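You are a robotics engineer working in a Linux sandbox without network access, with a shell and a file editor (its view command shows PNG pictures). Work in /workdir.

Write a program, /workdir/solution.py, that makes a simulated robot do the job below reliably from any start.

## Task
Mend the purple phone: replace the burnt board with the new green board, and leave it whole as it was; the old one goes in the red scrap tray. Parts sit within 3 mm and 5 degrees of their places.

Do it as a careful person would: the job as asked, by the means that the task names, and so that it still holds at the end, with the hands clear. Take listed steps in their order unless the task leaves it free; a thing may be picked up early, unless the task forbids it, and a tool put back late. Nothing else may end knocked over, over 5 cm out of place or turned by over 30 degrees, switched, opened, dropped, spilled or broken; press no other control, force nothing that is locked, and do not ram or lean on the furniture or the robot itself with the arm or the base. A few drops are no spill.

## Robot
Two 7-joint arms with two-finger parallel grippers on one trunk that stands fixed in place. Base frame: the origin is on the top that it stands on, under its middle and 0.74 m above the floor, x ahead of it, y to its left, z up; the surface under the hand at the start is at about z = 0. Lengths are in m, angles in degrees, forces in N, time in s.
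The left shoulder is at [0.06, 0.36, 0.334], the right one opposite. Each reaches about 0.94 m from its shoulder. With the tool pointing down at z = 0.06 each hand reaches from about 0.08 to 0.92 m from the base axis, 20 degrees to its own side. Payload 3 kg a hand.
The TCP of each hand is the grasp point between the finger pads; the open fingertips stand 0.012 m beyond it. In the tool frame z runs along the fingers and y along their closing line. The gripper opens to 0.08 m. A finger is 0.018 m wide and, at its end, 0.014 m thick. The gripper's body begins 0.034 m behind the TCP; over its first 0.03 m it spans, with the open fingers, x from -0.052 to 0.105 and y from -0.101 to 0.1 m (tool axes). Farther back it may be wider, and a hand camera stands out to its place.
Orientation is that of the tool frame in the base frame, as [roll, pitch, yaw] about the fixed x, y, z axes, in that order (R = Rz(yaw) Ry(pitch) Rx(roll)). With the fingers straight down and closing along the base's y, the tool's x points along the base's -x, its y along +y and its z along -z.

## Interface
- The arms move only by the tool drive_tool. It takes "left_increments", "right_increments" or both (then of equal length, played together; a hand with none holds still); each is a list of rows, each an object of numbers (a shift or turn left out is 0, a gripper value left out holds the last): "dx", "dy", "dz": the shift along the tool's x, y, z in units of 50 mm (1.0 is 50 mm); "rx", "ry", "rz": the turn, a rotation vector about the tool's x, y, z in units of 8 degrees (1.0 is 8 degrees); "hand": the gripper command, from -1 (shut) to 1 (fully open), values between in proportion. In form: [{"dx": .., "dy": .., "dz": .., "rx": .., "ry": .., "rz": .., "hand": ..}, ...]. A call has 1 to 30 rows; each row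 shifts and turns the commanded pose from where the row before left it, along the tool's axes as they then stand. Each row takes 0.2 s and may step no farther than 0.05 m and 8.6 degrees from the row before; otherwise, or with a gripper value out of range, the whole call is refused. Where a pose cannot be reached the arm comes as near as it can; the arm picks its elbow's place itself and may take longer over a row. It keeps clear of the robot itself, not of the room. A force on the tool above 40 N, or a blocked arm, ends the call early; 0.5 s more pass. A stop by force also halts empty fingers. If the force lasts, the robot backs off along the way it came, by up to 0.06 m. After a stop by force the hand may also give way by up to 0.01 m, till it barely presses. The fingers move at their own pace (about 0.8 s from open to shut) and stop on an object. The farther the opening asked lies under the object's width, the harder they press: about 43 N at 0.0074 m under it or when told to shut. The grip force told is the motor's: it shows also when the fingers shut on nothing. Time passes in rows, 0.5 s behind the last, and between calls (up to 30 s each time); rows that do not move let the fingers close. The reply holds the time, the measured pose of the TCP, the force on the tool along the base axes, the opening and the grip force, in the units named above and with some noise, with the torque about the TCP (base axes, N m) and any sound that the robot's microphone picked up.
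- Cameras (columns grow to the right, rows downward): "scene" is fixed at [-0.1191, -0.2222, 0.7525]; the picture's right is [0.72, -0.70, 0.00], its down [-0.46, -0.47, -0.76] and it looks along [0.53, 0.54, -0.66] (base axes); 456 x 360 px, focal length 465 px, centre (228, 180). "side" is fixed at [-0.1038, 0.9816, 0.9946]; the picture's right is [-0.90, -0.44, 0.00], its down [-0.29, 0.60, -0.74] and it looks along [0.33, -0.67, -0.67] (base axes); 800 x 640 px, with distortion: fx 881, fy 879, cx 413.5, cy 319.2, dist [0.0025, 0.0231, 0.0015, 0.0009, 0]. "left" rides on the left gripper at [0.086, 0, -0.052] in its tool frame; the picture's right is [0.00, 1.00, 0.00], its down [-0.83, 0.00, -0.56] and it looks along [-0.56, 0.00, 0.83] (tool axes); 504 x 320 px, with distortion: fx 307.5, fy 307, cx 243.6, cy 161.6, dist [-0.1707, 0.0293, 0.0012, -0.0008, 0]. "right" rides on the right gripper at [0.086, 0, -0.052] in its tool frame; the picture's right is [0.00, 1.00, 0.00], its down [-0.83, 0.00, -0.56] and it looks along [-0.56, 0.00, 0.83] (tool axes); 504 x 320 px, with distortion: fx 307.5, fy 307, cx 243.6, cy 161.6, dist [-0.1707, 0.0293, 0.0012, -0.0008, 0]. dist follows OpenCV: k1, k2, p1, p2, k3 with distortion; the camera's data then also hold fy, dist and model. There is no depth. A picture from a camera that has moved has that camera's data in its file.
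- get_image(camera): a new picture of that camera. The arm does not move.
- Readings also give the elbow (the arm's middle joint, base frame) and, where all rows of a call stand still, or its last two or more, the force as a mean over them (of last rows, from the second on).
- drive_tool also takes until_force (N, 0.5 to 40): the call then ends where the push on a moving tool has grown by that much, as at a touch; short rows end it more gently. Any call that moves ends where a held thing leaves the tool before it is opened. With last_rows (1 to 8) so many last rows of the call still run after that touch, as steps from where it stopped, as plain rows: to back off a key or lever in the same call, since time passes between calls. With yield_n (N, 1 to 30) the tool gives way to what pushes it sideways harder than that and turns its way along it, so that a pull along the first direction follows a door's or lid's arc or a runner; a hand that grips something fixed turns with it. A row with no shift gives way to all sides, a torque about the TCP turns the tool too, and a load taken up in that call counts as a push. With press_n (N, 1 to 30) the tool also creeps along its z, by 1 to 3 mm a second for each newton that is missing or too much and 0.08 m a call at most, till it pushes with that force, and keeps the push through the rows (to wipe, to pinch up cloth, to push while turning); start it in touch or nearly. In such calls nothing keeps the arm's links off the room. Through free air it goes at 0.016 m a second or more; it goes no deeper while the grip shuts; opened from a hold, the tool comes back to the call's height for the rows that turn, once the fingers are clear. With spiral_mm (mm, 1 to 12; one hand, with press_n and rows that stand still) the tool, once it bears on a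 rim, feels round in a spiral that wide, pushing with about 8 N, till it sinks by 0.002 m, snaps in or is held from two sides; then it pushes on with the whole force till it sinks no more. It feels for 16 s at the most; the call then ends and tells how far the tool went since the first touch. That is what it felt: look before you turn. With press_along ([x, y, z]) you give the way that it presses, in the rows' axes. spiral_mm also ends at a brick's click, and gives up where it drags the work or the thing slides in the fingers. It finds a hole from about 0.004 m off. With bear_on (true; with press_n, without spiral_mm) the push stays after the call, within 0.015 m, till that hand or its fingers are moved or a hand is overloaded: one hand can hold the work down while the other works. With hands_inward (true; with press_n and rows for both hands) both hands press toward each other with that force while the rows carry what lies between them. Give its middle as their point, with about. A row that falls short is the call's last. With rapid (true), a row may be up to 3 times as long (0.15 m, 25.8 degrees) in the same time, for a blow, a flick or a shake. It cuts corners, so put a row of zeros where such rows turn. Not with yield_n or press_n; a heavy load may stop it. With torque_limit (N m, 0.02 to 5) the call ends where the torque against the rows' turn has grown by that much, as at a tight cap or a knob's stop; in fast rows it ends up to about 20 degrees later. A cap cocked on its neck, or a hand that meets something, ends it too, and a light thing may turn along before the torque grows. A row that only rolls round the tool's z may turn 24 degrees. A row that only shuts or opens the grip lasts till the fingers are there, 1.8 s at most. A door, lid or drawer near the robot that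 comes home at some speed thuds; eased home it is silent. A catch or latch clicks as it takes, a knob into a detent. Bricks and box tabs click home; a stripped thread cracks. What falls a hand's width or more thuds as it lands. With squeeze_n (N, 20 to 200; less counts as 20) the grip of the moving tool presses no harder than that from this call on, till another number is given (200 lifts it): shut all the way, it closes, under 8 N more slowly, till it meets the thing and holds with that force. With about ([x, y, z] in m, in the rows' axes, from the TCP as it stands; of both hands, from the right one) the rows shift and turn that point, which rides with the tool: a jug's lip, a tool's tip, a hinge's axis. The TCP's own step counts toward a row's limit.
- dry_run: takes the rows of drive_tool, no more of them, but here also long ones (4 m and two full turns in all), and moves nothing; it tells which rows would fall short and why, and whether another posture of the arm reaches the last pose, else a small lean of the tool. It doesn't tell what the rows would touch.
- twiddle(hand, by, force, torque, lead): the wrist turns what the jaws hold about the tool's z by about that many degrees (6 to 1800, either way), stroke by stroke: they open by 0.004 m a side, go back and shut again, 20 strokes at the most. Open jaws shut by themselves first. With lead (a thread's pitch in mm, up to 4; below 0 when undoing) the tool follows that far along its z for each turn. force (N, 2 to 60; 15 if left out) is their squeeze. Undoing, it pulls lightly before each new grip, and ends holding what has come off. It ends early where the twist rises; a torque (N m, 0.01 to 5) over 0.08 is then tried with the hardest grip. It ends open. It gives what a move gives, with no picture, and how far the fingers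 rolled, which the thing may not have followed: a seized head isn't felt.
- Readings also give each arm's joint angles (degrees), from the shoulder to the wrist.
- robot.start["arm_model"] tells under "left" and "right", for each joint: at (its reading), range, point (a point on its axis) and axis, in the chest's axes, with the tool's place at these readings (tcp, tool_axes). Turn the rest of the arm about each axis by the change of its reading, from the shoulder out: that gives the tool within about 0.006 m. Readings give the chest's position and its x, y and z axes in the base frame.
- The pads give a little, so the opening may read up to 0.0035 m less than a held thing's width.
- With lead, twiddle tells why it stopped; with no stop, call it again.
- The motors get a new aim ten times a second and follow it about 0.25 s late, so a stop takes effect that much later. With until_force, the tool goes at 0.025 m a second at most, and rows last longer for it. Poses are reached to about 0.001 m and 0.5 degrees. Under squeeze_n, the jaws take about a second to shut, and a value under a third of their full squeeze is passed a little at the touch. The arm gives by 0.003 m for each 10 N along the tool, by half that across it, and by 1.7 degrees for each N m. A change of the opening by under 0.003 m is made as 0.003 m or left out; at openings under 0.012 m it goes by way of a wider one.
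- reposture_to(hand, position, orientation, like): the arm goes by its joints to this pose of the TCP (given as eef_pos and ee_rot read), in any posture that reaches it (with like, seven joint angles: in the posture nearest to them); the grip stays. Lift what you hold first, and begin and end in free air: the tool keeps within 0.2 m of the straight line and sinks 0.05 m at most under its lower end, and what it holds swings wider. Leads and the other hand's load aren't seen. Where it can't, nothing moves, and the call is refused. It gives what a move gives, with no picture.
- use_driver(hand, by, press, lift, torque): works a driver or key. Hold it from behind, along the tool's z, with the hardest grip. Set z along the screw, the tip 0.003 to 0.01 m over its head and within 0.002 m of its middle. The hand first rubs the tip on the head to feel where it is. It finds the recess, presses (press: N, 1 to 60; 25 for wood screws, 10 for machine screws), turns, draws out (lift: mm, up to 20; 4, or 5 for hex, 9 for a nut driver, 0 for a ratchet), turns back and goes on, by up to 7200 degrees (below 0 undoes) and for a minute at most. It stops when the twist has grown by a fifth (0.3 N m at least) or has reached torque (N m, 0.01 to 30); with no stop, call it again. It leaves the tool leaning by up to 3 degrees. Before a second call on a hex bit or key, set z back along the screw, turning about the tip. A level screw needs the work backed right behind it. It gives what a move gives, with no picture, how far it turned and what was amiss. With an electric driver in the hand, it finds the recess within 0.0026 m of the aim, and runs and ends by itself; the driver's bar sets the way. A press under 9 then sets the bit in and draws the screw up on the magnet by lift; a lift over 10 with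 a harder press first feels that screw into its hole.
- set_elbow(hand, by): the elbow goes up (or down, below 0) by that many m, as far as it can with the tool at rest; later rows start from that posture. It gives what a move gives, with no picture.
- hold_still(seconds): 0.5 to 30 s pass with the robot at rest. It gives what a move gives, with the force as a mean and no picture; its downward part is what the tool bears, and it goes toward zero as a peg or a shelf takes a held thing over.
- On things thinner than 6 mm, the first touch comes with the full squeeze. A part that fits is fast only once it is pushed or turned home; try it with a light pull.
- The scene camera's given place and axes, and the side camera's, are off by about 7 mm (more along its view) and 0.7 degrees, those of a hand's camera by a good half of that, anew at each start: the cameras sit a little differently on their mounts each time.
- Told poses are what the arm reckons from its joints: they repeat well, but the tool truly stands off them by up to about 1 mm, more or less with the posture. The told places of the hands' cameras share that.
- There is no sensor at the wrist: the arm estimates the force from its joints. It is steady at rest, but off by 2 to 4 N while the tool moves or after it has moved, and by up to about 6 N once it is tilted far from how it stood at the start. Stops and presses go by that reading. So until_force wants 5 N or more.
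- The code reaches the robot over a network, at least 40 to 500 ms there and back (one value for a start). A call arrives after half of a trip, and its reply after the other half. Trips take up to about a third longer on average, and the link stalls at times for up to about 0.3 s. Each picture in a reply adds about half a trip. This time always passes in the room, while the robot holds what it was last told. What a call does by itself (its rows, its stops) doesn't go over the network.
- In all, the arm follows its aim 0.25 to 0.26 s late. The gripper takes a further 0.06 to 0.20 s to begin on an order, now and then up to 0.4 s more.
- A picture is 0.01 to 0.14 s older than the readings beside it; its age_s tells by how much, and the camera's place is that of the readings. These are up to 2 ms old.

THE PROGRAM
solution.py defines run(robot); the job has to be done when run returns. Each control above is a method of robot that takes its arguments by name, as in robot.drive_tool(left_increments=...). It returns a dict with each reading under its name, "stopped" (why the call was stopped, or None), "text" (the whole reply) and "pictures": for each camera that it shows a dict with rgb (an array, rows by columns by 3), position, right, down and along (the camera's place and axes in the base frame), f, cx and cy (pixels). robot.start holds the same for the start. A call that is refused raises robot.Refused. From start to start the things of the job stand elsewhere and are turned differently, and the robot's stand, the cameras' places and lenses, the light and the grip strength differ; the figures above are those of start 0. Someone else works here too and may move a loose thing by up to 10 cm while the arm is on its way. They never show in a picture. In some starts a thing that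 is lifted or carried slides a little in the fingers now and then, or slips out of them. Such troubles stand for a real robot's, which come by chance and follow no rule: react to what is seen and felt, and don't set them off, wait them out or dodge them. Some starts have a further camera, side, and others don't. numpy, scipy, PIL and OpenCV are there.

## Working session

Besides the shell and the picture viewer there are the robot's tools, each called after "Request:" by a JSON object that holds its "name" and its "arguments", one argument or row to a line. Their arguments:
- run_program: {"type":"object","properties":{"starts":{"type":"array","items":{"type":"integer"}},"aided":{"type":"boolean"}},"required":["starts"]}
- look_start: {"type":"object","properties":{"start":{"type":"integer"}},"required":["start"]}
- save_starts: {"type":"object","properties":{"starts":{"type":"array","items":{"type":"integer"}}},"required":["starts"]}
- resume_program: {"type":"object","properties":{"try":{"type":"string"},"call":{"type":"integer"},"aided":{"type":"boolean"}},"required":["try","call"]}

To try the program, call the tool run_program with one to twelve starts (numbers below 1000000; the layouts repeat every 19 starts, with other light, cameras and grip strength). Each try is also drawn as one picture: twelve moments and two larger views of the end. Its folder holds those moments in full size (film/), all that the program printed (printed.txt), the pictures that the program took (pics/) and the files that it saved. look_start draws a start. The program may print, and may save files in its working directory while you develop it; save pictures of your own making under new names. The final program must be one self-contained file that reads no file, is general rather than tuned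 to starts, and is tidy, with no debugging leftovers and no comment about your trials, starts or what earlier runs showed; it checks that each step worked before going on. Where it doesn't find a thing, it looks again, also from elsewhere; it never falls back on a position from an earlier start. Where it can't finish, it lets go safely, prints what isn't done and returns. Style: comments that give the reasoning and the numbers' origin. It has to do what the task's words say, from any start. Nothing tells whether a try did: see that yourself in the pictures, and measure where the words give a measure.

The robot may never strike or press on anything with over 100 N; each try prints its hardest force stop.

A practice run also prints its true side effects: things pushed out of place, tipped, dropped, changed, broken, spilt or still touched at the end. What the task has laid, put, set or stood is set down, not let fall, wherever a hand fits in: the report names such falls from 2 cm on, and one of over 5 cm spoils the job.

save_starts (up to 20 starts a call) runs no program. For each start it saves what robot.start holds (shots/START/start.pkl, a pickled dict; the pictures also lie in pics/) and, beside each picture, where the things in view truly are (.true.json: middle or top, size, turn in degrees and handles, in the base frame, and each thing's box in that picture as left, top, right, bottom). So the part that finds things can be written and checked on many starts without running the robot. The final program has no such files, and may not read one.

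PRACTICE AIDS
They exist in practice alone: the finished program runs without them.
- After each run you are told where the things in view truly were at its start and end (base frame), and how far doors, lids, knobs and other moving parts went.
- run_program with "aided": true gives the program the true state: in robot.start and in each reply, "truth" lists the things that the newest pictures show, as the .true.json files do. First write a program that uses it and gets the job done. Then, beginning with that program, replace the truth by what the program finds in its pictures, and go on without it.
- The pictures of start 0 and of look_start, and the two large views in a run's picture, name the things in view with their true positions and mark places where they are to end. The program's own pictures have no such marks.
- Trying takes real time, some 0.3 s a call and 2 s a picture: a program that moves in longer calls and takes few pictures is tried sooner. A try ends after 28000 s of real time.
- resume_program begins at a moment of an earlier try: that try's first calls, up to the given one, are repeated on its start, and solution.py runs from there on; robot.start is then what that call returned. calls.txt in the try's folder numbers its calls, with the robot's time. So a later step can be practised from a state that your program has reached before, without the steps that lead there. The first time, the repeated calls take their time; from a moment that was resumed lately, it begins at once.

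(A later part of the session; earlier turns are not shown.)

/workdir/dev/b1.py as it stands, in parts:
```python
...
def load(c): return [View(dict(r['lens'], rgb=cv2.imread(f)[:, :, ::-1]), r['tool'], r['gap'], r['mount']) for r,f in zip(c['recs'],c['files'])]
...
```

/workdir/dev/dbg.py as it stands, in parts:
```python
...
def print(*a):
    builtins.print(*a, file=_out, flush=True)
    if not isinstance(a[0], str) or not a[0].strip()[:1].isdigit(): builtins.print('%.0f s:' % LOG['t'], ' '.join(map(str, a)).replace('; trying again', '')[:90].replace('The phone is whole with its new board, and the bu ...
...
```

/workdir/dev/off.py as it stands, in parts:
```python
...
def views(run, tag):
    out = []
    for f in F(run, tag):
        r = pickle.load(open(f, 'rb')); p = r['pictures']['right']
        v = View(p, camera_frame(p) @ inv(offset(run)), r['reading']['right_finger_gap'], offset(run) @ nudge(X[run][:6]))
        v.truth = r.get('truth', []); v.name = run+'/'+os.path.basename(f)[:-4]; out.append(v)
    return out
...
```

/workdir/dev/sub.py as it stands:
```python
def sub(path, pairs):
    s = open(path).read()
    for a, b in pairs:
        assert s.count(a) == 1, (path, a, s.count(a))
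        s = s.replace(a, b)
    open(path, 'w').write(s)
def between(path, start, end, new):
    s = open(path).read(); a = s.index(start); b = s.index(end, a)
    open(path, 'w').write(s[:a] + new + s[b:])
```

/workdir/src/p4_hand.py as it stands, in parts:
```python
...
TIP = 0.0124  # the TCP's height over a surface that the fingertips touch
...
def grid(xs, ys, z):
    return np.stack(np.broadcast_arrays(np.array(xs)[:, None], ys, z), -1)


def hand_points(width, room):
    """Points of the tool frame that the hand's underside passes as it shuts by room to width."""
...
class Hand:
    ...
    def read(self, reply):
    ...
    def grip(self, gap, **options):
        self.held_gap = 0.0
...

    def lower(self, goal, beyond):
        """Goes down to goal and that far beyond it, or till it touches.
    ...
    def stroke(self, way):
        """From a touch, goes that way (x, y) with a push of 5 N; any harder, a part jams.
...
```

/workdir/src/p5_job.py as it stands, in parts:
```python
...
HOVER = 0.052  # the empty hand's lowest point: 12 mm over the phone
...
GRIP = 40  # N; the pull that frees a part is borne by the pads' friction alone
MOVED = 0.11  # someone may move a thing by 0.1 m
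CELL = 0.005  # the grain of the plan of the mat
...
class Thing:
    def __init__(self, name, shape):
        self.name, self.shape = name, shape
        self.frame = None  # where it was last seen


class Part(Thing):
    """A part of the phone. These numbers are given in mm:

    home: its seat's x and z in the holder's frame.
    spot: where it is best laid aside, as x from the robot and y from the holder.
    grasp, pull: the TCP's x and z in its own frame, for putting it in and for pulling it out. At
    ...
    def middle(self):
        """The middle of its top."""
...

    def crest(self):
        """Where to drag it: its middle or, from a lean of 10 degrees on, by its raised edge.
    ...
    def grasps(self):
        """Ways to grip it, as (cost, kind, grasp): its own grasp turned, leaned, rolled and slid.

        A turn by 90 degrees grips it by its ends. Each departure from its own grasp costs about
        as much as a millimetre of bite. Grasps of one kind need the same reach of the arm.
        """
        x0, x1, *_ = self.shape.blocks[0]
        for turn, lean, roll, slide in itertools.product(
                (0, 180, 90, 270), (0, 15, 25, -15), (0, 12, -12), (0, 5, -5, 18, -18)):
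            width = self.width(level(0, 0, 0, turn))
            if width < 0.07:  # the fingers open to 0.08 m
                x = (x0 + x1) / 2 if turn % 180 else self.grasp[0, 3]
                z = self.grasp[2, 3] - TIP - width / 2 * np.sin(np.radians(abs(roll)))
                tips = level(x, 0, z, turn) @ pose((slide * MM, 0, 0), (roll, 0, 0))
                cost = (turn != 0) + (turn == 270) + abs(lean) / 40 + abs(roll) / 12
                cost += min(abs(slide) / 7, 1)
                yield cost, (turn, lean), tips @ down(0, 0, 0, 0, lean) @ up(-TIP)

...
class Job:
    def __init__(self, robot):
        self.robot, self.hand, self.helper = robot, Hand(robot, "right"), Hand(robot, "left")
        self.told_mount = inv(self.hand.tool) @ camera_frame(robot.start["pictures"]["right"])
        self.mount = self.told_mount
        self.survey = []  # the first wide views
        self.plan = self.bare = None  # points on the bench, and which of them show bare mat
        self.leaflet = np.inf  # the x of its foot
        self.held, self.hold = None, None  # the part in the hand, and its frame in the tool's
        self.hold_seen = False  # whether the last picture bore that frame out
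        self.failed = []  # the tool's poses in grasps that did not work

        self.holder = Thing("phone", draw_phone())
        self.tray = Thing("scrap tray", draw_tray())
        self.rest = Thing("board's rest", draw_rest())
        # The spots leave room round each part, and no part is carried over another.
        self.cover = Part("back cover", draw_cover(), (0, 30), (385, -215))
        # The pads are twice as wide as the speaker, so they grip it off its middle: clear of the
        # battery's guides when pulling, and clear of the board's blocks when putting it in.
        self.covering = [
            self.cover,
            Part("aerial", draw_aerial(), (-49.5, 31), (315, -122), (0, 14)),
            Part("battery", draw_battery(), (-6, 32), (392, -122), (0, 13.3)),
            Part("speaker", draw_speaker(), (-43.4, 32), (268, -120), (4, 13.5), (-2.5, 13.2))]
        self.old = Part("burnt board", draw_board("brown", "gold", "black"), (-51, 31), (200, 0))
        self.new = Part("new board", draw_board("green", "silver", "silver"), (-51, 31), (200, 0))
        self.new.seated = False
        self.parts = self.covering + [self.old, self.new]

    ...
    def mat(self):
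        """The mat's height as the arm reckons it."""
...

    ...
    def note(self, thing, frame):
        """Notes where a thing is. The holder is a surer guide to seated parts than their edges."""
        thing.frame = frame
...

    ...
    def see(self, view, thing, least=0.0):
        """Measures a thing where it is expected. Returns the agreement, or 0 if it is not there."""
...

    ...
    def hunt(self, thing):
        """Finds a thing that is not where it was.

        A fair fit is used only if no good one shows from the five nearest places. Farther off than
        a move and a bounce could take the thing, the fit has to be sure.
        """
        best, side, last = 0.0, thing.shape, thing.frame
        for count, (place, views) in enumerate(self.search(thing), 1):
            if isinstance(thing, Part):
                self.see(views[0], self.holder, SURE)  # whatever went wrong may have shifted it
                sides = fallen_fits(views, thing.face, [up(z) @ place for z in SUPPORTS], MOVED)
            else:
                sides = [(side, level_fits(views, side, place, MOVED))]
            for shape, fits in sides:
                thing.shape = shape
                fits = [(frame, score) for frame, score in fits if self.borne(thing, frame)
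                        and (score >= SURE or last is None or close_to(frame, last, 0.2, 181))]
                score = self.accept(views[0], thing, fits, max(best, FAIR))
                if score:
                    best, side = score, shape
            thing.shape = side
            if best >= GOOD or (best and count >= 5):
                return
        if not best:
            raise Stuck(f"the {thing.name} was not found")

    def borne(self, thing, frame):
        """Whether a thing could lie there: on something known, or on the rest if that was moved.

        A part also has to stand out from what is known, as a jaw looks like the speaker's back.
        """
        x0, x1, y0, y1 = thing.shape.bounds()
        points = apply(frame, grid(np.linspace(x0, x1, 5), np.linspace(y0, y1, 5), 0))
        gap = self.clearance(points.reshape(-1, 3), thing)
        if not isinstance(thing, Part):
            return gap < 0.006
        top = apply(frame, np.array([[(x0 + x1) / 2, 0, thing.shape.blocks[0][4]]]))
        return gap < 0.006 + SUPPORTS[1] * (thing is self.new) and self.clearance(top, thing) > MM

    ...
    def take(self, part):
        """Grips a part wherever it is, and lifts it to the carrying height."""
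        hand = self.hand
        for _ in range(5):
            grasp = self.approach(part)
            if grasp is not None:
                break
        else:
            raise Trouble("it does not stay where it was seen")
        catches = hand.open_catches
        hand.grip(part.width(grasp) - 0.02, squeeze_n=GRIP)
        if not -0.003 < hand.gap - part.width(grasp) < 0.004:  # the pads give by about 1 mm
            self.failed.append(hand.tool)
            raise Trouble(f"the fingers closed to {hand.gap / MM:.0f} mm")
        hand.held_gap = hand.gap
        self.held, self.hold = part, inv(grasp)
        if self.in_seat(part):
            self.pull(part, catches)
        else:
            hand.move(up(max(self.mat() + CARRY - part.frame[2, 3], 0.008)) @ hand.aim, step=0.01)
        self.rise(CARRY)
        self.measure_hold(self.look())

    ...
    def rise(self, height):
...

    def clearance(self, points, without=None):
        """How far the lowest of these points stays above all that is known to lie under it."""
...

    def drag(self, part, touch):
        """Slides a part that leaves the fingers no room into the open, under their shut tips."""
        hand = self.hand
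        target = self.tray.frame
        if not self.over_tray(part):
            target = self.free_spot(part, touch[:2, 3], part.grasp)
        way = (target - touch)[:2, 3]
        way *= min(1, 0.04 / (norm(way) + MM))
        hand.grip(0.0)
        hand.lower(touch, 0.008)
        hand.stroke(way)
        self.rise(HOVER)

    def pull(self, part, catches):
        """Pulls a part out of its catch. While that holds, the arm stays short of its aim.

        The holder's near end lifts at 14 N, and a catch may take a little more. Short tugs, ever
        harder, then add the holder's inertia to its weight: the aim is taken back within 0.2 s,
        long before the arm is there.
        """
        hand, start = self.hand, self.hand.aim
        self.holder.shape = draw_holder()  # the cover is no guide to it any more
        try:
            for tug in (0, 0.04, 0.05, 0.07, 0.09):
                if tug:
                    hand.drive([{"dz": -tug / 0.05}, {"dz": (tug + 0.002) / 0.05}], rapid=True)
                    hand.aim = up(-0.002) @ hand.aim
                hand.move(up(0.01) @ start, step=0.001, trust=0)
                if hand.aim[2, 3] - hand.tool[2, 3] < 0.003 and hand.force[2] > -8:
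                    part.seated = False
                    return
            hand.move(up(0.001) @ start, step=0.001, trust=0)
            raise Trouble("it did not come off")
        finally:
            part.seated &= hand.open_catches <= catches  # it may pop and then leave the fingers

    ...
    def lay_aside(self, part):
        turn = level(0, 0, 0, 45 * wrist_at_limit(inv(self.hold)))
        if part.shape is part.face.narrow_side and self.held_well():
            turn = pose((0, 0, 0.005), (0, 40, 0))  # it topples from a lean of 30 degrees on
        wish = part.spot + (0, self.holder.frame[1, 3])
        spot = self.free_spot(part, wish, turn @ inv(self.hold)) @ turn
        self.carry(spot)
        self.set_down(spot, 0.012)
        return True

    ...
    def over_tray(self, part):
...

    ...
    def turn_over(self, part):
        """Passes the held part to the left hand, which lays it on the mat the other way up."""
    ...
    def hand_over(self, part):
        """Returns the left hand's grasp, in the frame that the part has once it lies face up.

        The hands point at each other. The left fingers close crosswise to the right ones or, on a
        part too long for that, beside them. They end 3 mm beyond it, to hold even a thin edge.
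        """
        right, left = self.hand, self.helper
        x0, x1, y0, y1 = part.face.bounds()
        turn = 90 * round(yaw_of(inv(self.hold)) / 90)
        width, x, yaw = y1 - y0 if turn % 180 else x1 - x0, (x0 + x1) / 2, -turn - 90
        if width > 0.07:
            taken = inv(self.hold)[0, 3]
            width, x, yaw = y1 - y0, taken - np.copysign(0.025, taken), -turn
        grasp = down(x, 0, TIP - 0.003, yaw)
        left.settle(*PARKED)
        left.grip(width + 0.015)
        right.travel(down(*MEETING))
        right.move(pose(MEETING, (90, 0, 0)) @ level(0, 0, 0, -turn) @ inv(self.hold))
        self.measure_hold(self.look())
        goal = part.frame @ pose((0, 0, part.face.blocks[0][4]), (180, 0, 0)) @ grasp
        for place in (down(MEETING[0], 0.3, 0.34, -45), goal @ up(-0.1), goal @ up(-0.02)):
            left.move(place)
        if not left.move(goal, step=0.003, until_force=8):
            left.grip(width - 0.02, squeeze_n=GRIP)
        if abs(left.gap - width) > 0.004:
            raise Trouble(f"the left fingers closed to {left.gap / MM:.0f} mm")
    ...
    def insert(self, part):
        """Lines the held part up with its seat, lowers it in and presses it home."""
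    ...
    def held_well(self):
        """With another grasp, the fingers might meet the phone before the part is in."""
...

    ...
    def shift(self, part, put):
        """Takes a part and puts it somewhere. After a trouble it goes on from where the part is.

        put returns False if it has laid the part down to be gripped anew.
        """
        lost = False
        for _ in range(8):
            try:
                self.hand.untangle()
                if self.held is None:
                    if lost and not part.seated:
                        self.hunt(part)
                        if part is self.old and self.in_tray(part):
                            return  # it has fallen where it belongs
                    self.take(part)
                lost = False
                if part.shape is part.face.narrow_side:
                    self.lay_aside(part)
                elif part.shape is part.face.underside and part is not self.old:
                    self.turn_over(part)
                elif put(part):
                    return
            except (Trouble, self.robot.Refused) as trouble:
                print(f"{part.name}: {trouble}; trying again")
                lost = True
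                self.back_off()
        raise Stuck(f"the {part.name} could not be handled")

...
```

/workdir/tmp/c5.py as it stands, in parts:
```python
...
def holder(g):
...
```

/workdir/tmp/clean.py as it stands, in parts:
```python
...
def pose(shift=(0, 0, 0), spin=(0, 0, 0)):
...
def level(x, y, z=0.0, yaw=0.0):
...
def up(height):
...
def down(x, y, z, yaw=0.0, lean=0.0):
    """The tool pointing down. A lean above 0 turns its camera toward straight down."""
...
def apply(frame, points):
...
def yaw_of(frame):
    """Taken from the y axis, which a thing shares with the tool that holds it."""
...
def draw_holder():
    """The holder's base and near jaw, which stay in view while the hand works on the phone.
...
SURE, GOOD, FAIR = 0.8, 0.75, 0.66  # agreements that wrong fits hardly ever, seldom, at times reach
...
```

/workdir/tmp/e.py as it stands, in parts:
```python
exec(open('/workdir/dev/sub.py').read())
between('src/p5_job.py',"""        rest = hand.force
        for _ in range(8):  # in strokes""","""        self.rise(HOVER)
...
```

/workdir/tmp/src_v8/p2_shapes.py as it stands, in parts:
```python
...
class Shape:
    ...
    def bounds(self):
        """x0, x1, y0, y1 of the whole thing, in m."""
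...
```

```bash
cd /workdir && cp -r src tmp/src_v9 && python - <<'E'
exec(open('dev/sub.py').read())
P='src/p5_job.py'
sub(P,[
('''        self.failed = []  # the tool's poses in grasps that did not work
''','''        self.failed = []  # the tool's poses in grasps that did not work, since the last that did
'''),
('''        self.held, self.hold = part, inv(grasp)
''','''        self.held, self.hold, self.failed = part, inv(grasp), []
'''),
('''                self.see(views[0], self.holder, SURE)  # whatever went wrong may have shifted it
''','''                for other in (self.holder, self.tray):  # what went wrong may have shifted them
                    self.see(views[0], other, SURE)
'''),
('''        x0, x1, y0, y1 = thing.shape.bounds()
        points = apply(frame, grid(np.linspace(x0, x1, 5), np.linspace(y0, y1, 5), 0))
        gap = self.clearance(points.reshape(-1, 3), thing)
        if not isinstance(thing, Part):
            return gap < 0.006
        top = apply(frame, np.array([[(x0 + x1) / 2, 0, thing.shape.blocks[0][4]]]))
''','''        gap = self.clearance(apply(frame, thing.sole()), thing)
        if not isinstance(thing, Part):
            return gap < 0.006
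        top = apply(frame, np.array([[thing.middle()[0], 0, thing.shape.blocks[0][4]]]))
'''),
('''        self.frame = None  # where it was last seen

''','''        self.frame = None  # where it was last seen

    def sole(self):
        """Points spread over its underside."""
        x0, x1, y0, y1 = self.shape.bounds()
        return grid(np.linspace(x0, x1, 7), np.linspace(y0, y1, 7), 0).reshape(-1, 3)

'''),
('''                if part.shape is part.face.narrow_side:
                    self.lay_aside(part)
                elif part.shape is part.face.underside and part is not self.old:
                    self.turn_over(part)
                elif put(part):
                    return
''','''                on_face = part.shape is part.face.underside
                if part.shape is part.face or (on_face and part is self.old):
                    if put(part):
                        return
                elif on_face and self.held_well():
                    self.turn_over(part)
                else:
                    self.lay_aside(part)
'''),
('''        turn = 90 * round(yaw_of(inv(self.hold)) / 90)
        width, x, yaw = y1 - y0 if turn % 180 else x1 - x0, (x0 + x1) / 2, -turn - 90
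        if width > 0.07:
            taken = inv(self.hold)[0, 3]
            width, x, yaw = y1 - y0, taken - np.copysign(0.025, taken), -turn
        grasp = down(x, 0, TIP - 0.003, yaw)
''','''        width, grasp = x1 - x0, down((x0 + x1) / 2, 0, TIP - 0.003, -90)
        if width > 0.07:
            width, grasp = y1 - y0, down(0.025, 0, TIP - 0.003)
'''),
('''@ level(0, 0, 0, -turn) @ inv(self.hold))''','''@ inv(self.hold))'''),
])
between(P,'    def drag(self, part, touch):','    def pull(self','''    def drag(self, part, touch):
        """Slides a part that leaves the fingers no room into the open, under their shut tips."""
        way = self.way_out(part, touch)
        self.hand.grip(0.0)
        self.hand.lower(touch, 0.008)
        self.hand.stroke(way[:2] * min(1.25, 0.04 / norm(way)))  # the part lags a little
        self.rise(HOVER)

    def way_out(self, part, touch):
        """The shortest slide past everything after which the part lies flat and can be gripped.

        Where every way is blocked, it is the one that is blocked least.
        """
        floor = self.mat() + 0.004 * self.over_tray(part)
        flat = level(*part.frame[:2, 3], floor, yaw_of(part.frame))
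        sliding = np.vstack([apply(part.frame, part.sole()), apply(touch, hand_points(0, 0))])
        hands = [apply(flat @ grasp, hand_points(part.width(grasp), 0.015))
                 for grasp in (part.grasp, level(part.middle()[0], 0, 0, 90) @ down(0, 0, 0.014))]

        def cost(way):
            passing = (sliding + np.linspace(0, way, 9)[1:, None]).reshape(-1, 3)
            clearances = [self.clearance(passing, part),
                          self.clearance(apply(flat, part.sole()) + way, part),
                          max(self.clearance(points + way, part) for points in hands)]
            return norm(way) + (np.array(clearances) < -0.002) @ (1, 0.5, 0.25)

        return min((apply(level(0, 0, 0, yaw), np.array([distance, 0, 0]))
                    for distance in np.arange(0.015, 0.13, 0.015) for yaw in range(0, 360, 15)),
                   key=cost)

''')
E
cat dev/sub.py; sed -n 1,60p src/p2_shapes.py; sed -n 126,224p src/p2_shapes.py
```

```text
def sub(path, pairs):
    s = open(path).read()
    for a, b in pairs:
        assert s.count(a) == 1, (path, a, s.count(a))
        s = s.replace(a, b)
    open(path, 'w').write(s)
def between(path, start, end, new):
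    s = open(path).read(); a = s.index(start); b = s.index(end, a)
    open(path, 'w').write(s[:a] + new + s[b:])
# -------------------------------------------------------------------------------------- drawings

# Typical colours in the hand camera. Only differences between them are used, so the light's
# brightness and cast hardly matter.
COLOURS = dict(blue=(25, 110, 150), black=(20, 20, 20), dark=(50, 50, 55), grey=(100, 100, 105),
               silver=(160, 160, 160), white=(190, 190, 190), purple=(80, 40, 120),
               gold=(150, 110, 35), green=(30, 105, 50), brown=(70, 45, 25), red=(150, 30, 25))


class Shape:
    """A thing drawn from above: coloured patches to find it by, and edge points to measure it by.

    Edges run anticlockwise round their inside. Each point has a tangent, the step in colour from
    inside to outside (none for an outline, which may stand before anything), and a drop: where a
    side wall faces the camera, the outline is the wall's foot, that much lower.
    """

    def __init__(self, top=0.0, slack=1, fair=0.6, turn=180):
        self.top = top * MM  # the height at which the patches are sought
        self.slack = slack  # the pixels by which an edge may miss and still agree
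        self.fair = fair  # the share of edges that must agree where the thing is expected
        self.turn = turn  # how far it is sought turned either way: 90 if both ends look alike
        self.patches = []
        self.edges = np.zeros((0, 10))
        self.blocks = []  # what the fingers must keep off; a part is gripped by its first block
        self.underside = None  # for a part, the drawing of it lying upside down
        self.narrow_side = None  # and of it standing on edge, if it is thick enough to do so

    def block(self, x0, x1, y0, y1, top):
        self.blocks.append(np.multiply((x0, x1, y0, y1, top), MM))

    def patch(self, x0, x1, y0, y1, colour):
        self.patches.append((x0 * MM, x1 * MM, y0 * MM, y1 * MM, COLOURS[colour]))

    def point(self, place, tangent, colours, drop=0.0):
        step = np.zeros(3)
        if colours:
            inside, outside = colours.split()
            step = np.subtract(COLOURS[outside], COLOURS[inside])
            step = step / norm(step)
        row = np.r_[np.multiply(place, MM), tangent, step, drop * MM]
        self.edges = np.vstack([self.edges, row])

    def line(self, a, b, count, colours=None, drop=0.0):
        run = np.subtract(b, a)
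        for share in (np.arange(count) + 0.5) / count:
            self.point(a + share * run, run / norm(run), colours, drop)

    def box(self, x0, x1, y0, y1, z, sides, colours=None, drop=0.0, corner=1.0):
        """sides gives the number of points on the near, left, far and right side."""
        ends = (((x0, y1 - corner), (x0, y0 + corner)), ((x1 - corner, y1), (x0 + corner, y1)),
                ((x1, y0 + corner), (x1, y1 - corner)), ((x0 + corner, y0), (x1 - corner, y0)))
        for (a, b), count in zip(ends, sides):
            self.line((*a, z), (*b, z), count, colours, drop)

    def arc(self, x, y, radius, z, angles, colours):
        for a in np.radians(angles):
            self.point((x + radius * np.cos(a), y + radius * np.sin(a), z),
                       (-np.sin(a), np.cos(a), 0), colours)

def draw_cover():
    """Its ends mirror their surroundings, so the lens and the grille stand in for them."""
    shape = Shape(top=10.2, fair=0.75)  # its long sides alone would agree by 0.62
    shape.block(-63, 63, -29, 29, 10.2)
    shape.patch(-63, 63, -29, 29, "purple")
    shape.patch(42, 56, -2.5, 23.5, "black")
    shape.box(-63, 63, -29, 29, 9.15, (0, 30, 0, 30), drop=7.7, corner=9)
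    shape.box(41.8, 56.05, -2.45, 23.4, 10.25, (6, 4, 6, 4), "black purple", corner=2.5)
    for hole in range(-4, 5):
        shape.arc(-52.1, 2.53 * hole, 0.58, 10.25, (0, 90, 180, 270), "black purple")
    shape.underside = draw_plain(-62.2, 62.2, 28.2, 9.2, "purple")  # its rim
    return shape


def draw_phone():
    """The whole phone in its holder, where the cover's underside lies 30 mm up."""
    shape, cover = draw_holder(), draw_cover()
    cover.edges[:, 2] += 30 * MM
    shape.top, shape.slack, shape.turn = 30 * MM, 1, 180
    shape.patches += cover.patches
    shape.edges = np.vstack([shape.edges, cover.edges])
    return shape


def draw_aerial():
    shape = Shape(top=7.5)
    shape.block(-11, 11, -26.5, 26.5, 7.5)
    shape.patch(-11, 11, -26.5, 26.5, "black")
    shape.box(-10.5, 11, -26.3, 26.3, 7.5, (12, 0, 12, 0), drop=1, corner=3)
    for x, y0, y1, count in ((3.6, 11, 22, 6), (-3.15, 4.3, 10, 4), (4.8, -22, -5.6, 9)):
        shape.patch(x - 0.8, x + 0.8, y0, y1, "gold")
        shape.box(x - 0.8, x + 0.8, y0, y1, 7.5, (count, 0, count, 0), "gold dark")
    for y, x0, x1, count in ((22.2, -6.5, 3.4, 6), (10.45, -2.6, 3.6, 3), (-22.1, -6.5, 4.6, 6)):
        shape.patch(x0, x1, y - 0.8, y + 0.8, "gold")
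        shape.box(x0, x1, y - 0.8, y + 0.8, 7.5, (0, count, 0, count), "gold dark")
    shape.underside = draw_plain(-11, 11, 26.5, 7.5, "black", floor=1.2)  # it is a bridge
    return shape


def draw_battery():
    shape = Shape(top=6.2)
    shape.block(-30.3, 30.8, -22, 22, 6.2)
    shape.patch(-30.3, 25.4, -22, 22, "silver")
    shape.patch(25.4, 30.8, -22, 22, "gold")
    shape.patch(-25, -18, -13, 13, "grey")
    shape.box(-30.25, 25.4, -21.9, 21.9, 6.2, (0, 18, 0, 18), "silver dark")
    shape.box(-30.25, 25.4, -21.9, 21.9, 6.2, (14, 0, 0, 0), drop=5.2)
    shape.line((-30.25, 21, 6.2), (-30.25, -21, 6.2), 14, "silver dark")
    shape.line((25.4, 21, 6.2), (25.4, -21, 6.2), 12, "gold silver")
    shape.line((30.85, -21, 6.2), (30.85, 21, 6.2), 8, drop=5.2)
    shape.line((-17.9, -12, 6.2), (-17.9, 12, 6.2), 12, "dark white")  # the bar code's edge
    shape.underside = draw_plain(-30.3, 30.8, 22, 6.2, "silver")
    return shape


def draw_speaker():
    shape = Shape(top=5.3, turn=90)
    shape.block(-4.6, 4.5, -24, 24, 5.3)
    shape.patch(-4.6, 4.5, -24, 24, "silver")
    shape.patch(-3.2, 3, -9, 9, "dark")
    shape.box(-4.65, 4.45, -24, 24, 5.3, (14, 0, 14, 0), drop=4.4)
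    shape.box(-3.23, 3.03, -6.6, 6.6, 5.3, (8, 0, 8, 0), "dark silver", corner=0)
    for side in (1, -1):
        shape.arc(-0.1, 6.6 * side, 3.13, 5.3, side * np.arange(30, 151, 30), "dark silver")
        shape.arc(-0.1, 18.4 * side, 1.8, 5.3, np.arange(0, 360, 45), "dark silver")
    shape.underside = draw_plain(-4.6, 4.5, 24, 5.3, "silver")
    shape.narrow_side = draw_plain(-2.65, 2.65, 24, 9.1, "silver")
    return shape


def draw_board(plate, blocks, port):
    """Both boards have one outline and differ in colour. The origin lies between the blocks."""
    shape = Shape(top=3)
    shape.block(-6, 2.3, -23, 23, 5.7)  # its two blocks as one
    shape.block(-7, 22.8, -23, 23, 1.25)
    shape.block(-8.5, -1.3, -4.2, 4.2, 4.25)  # the port
    shape.patch(-7, 12.3, -23, 23, plate)
    shape.patch(12.3, 22.8, -7, 7, "gold")
    shape.patch(-8.5, -1.3, -4.2, 4.2, port)
    shape.box(12.3, 22.8, -7, 7, 1, (0, 4, 6, 4))  # the flat cable
    shape.line((12.3, 6, 1.2), (12.3, -6, 1.2), 6, "gold " + plate)
    shape.line((18.7, 4.5, 1.1), (18.7, -4.5, 1.1), 5, "white dark")  # its bright pad
    shape.box(-8.5, -1.25, -4.2, 4.2, 4.25, (0, 3, 4, 3), port + " " + plate, drop=1.5)
    for y0, y1, inner in ((13, 23, (0, 0, 5, 5)), (-23, -13, (0, 5, 5, 0))):
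        shape.patch(-6, 2.3, y0, y1, blocks)
        shape.box(-5.5, 2.3, y0, y1, 5.7, inner, blocks + " " + plate)
    for y0, y1 in ((7, 23), (-23, -7)):
        shape.box(-7.1, 12.3, y0, y1, 1.25, (5, 0, 5, 0), drop=0.85)

    under = shape.underside = Shape(top=5.7)  # it then rests on its blocks
    under.block(-7, 12.3, -23, 23, 5.7)
    under.block(-8.5, 22.8, -7, 7, 5.7)
    under.patch(-7, 12.3, -23, 23, plate)
    under.patch(12.3, 22.8, -7, 7, "gold")
    under.box(-7.1, 12.3, -23, 23, 5.7, (16, 8, 16, 8))
    under.box(12.3, 22.8, -7, 7, 5.7, (0, 6, 8, 6), "gold blue")
    return shape
```

```bash
cd /workdir && python - <<'E'
exec(open('dev/sub.py').read())
P='src/p5_job.py'
between(P,'    def way_out(self, part, touch):','    def pull(self','''    def way_out(self, part, touch):
        """The shortest slide past everything after which the part lies flat and can be gripped.

        A millimetre of overlap with something weighs as much as 30 mm of way, on the way twice so.
        """
        flat = level(*part.frame[:2, 3], self.mat() + 0.004 * self.over_tray(part),
                     yaw_of(part.frame))
        sliding = np.vstack([apply(part.frame, part.sole()), apply(touch, hand_points(0, 0))])
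        hands = [apply(flat @ grasp, hand_points(part.width(grasp), 0.015))
                 for grasp in (part.grasp, down(0, 0, part.grasp[2, 3], 90))
                 if part.width(grasp) < WIDEST]

        def cost(way):
            passing = (sliding + np.linspace(0, way, 9)[1:, None]).reshape(-1, 3)
            gaps = (self.clearance(passing, part),
                    self.clearance(apply(flat, part.sole()) + way, part),
                    max(self.clearance(points + way, part) for points in hands))
            return norm(way) - np.minimum(gaps, 0) @ (60, 30, 30)

        ways = [distance * level(0, 0, 0, yaw)[:3, 0]
                for distance in np.arange(0.015, 0.13, 0.015) for yaw in range(0, 360, 15)]
        return min(ways, key=cost)

''')
sub(P,[
('''MOVED = 0.11''','''WIDEST = 0.07  # the fingers open to 0.08 m
MOVED = 0.11'''),
('''            if width < 0.07:  # the fingers open to 0.08 m
''','''            if width < WIDEST:
'''),
('''        if width > 0.07:
''','''        if width > WIDEST:
'''),
])
E
cat > dev/w1.py <<'E'
import sys; sys.path.insert(0,'/workdir/tmp')
from clean import *
import pickle, time
class R: start=pickle.load(open('/workdir/shots/0/start.pkl','rb'))
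j=Job(R); j.leaflet=0.53
j.note(j.holder, level(0.325,0.05)); j.holder.shape=draw_holder()
for p in j.parts: p.seated=False; p.frame=None
j.tray.frame=level(0.38,0.205); j.rest.frame=level(0.269,0.197,0,7); j.new.frame=level(0.269,0.197,0.0135,7)
p=j.old; p.shape=p.face.underside
for f in (level(0.2948,0.1378,0,170),level(0.2948,0.1338,0,170),level(0.255,0.135,0,170),level(0.33,0.131,0,90),level(0.33,0.128,0.008)@pose(spin=(-20,0,0)),level(0.3,-0.033,0,0),level(0.228,0.05,0,0),level(0.38,0.178,0.004)):
    p.frame=f
    t=down(*apply(f,p.crest()),0); t=up(-j.clearance(apply(t,hand_points(0,0))))@t
    t0=time.time(); print(np.round(f[:3,3],3), np.round(j.way_out(p,t)*1000), '%.2f s'%(time.time()-t0))
E
dev/build.sh && awk 'length>100' tmp/clean.py; python dev/w1.py
```

```text
1638 tmp/clean.py
[0.295 0.138 0.   ] [-14.  -4.   0.] 0.21 s
[0.295 0.134 0.   ] [14.  4.  0.] 0.20 s
[0.255 0.135 0.   ] [15.  0.  0.] 0.20 s
[0.33  0.131 0.   ] [-116.  -31.    0.] 0.20 s
[0.33  0.128 0.008] [105.   0.   0.] 0.20 s
[ 0.3   -0.033  0.   ] [-14.  -4.   0.] 0.19 s
[0.228 0.05  0.   ] [-87.  23.   0.] 0.19 s
[0.38  0.178 0.004] [ 4. 14.  0.] 0.19 s
```

```bash
cd /workdir && python - <<'E'
exec(open('dev/sub.py').read())
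P='src/p5_job.py'
between(P,'    def way_out(self, part, touch):','    def pull(self','''    def way_out(self, part, touch):
        """The shortest slide past everything after which the part lies flat and can be gripped.

        A millimetre of overlap with something weighs as much as 30 mm of way.
        """
        floor = self.mat() + 0.004 * self.over_tray(part)
        flat = level(*part.frame[:2, 3], floor, yaw_of(part.frame))
        fingers = apply(part.grasp, hand_points(part.width(part.grasp), 0.015))
        gripped = apply(flat, np.vstack([part.sole(), fingers]))
        sliding = np.vstack([apply(part.frame, part.sole()), apply(touch, hand_points(0, 0))])

        def cost(way):
            passing = (sliding + np.linspace(0, way, 9)[1:, None]).reshape(-1, 3)
            gaps = [self.clearance(points, part) for points in (passing, gripped + way)]
            return norm(way) - 30 * np.minimum(gaps, 0).sum()

        ways = [distance * level(0, 0, 0, yaw)[:3, 0]
                for distance in np.arange(0.015, 0.13, 0.015) for yaw in range(0, 360, 15)]
        return min(ways, key=cost)

''')
E
dev/build.sh && awk 'length>100' tmp/clean.py; python dev/w1.py
```

```text
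1635 tmp/clean.py
[0.295 0.138 0.   ] [15.  0.  0.] 0.12 s
[0.295 0.134 0.   ] [14.  4.  0.] 0.12 s
[0.255 0.135 0.   ] [-29.   8.   0.] 0.13 s
[0.33  0.131 0.   ] [-14.  -4.   0.] 0.14 s
[0.33  0.128 0.008] [105.   0.   0.] 0.13 s
[ 0.3   -0.033  0.   ] [-15. -26.   0.] 0.12 s
[0.228 0.05  0.   ] [-87.  23.   0.] 0.12 s
[0.38  0.178 0.004] [15. 26.  0.] 0.13 s
```

```bash
cd /workdir && python - <<'E'
exec(open('dev/sub.py').read())
P='src/p5_job.py'
sub(P,[('''        A millimetre of overlap with something weighs as much as 30 mm of way.
''','''        Brushing past does no harm, so the part counts a little smaller on its way. A millimetre of
        overlap weighs as much as 20 mm of way there, and twice that at the end.
'''),
('''        sliding = np.vstack([apply(part.frame, part.sole()), apply(touch, hand_points(0, 0))])
''','''        sliding = np.vstack([apply(part.frame, 0.85 * part.sole()), apply(touch, hand_points(0, 0))])
'''),
('''norm(way) - 30 * np.minimum(gaps, 0).sum()''','''norm(way) - np.minimum(gaps, 0) @ (20, 40)''')])
E
dev/build.sh && awk 'length>100' tmp/clean.py; python dev/w1.py
```

```text
1636 tmp/clean.py
        sliding = np.vstack([apply(part.frame, 0.85 * part.sole()), apply(touch, hand_points(0, 0))])
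[0.295 0.138 0.   ] [-75.   0.   0.] 0.13 s
[0.295 0.134 0.   ] [-75.   0.   0.] 0.14 s
[0.255 0.135 0.   ] [-29.  -8.   0.] 0.13 s
[0.33  0.131 0.   ] [-14.  -4.   0.] 0.13 s
[0.33  0.128 0.008] [105.   0.   0.] 0.13 s
[ 0.3   -0.033  0.   ] [-15. -26.   0.] 0.12 s
[0.228 0.05  0.   ] [-60.   0.   0.] 0.13 s
[0.38  0.178 0.004] [15. 26.  0.] 0.13 s
```

```bash
cd /workdir && python - <<'E'
exec(open('dev/sub.py').read())
P='src/p5_job.py'
sub(P,[('''        sliding = np.vstack([apply(part.frame, 0.85 * part.sole()), apply(touch, hand_points(0, 0))])
''','''        sliding = np.r_[apply(part.frame, 0.85 * part.sole()), apply(touch, hand_points(0, 0))]
'''),
('''        gripped = apply(flat, np.vstack([part.sole(), fingers]))
''','''        gripped = apply(flat, np.r_[part.sole(), fingers])
''')])
E
dev/build.sh dev/drop.py && awk 'length>100' tmp/clean.py
```

```text
1636 tmp/clean.py
```

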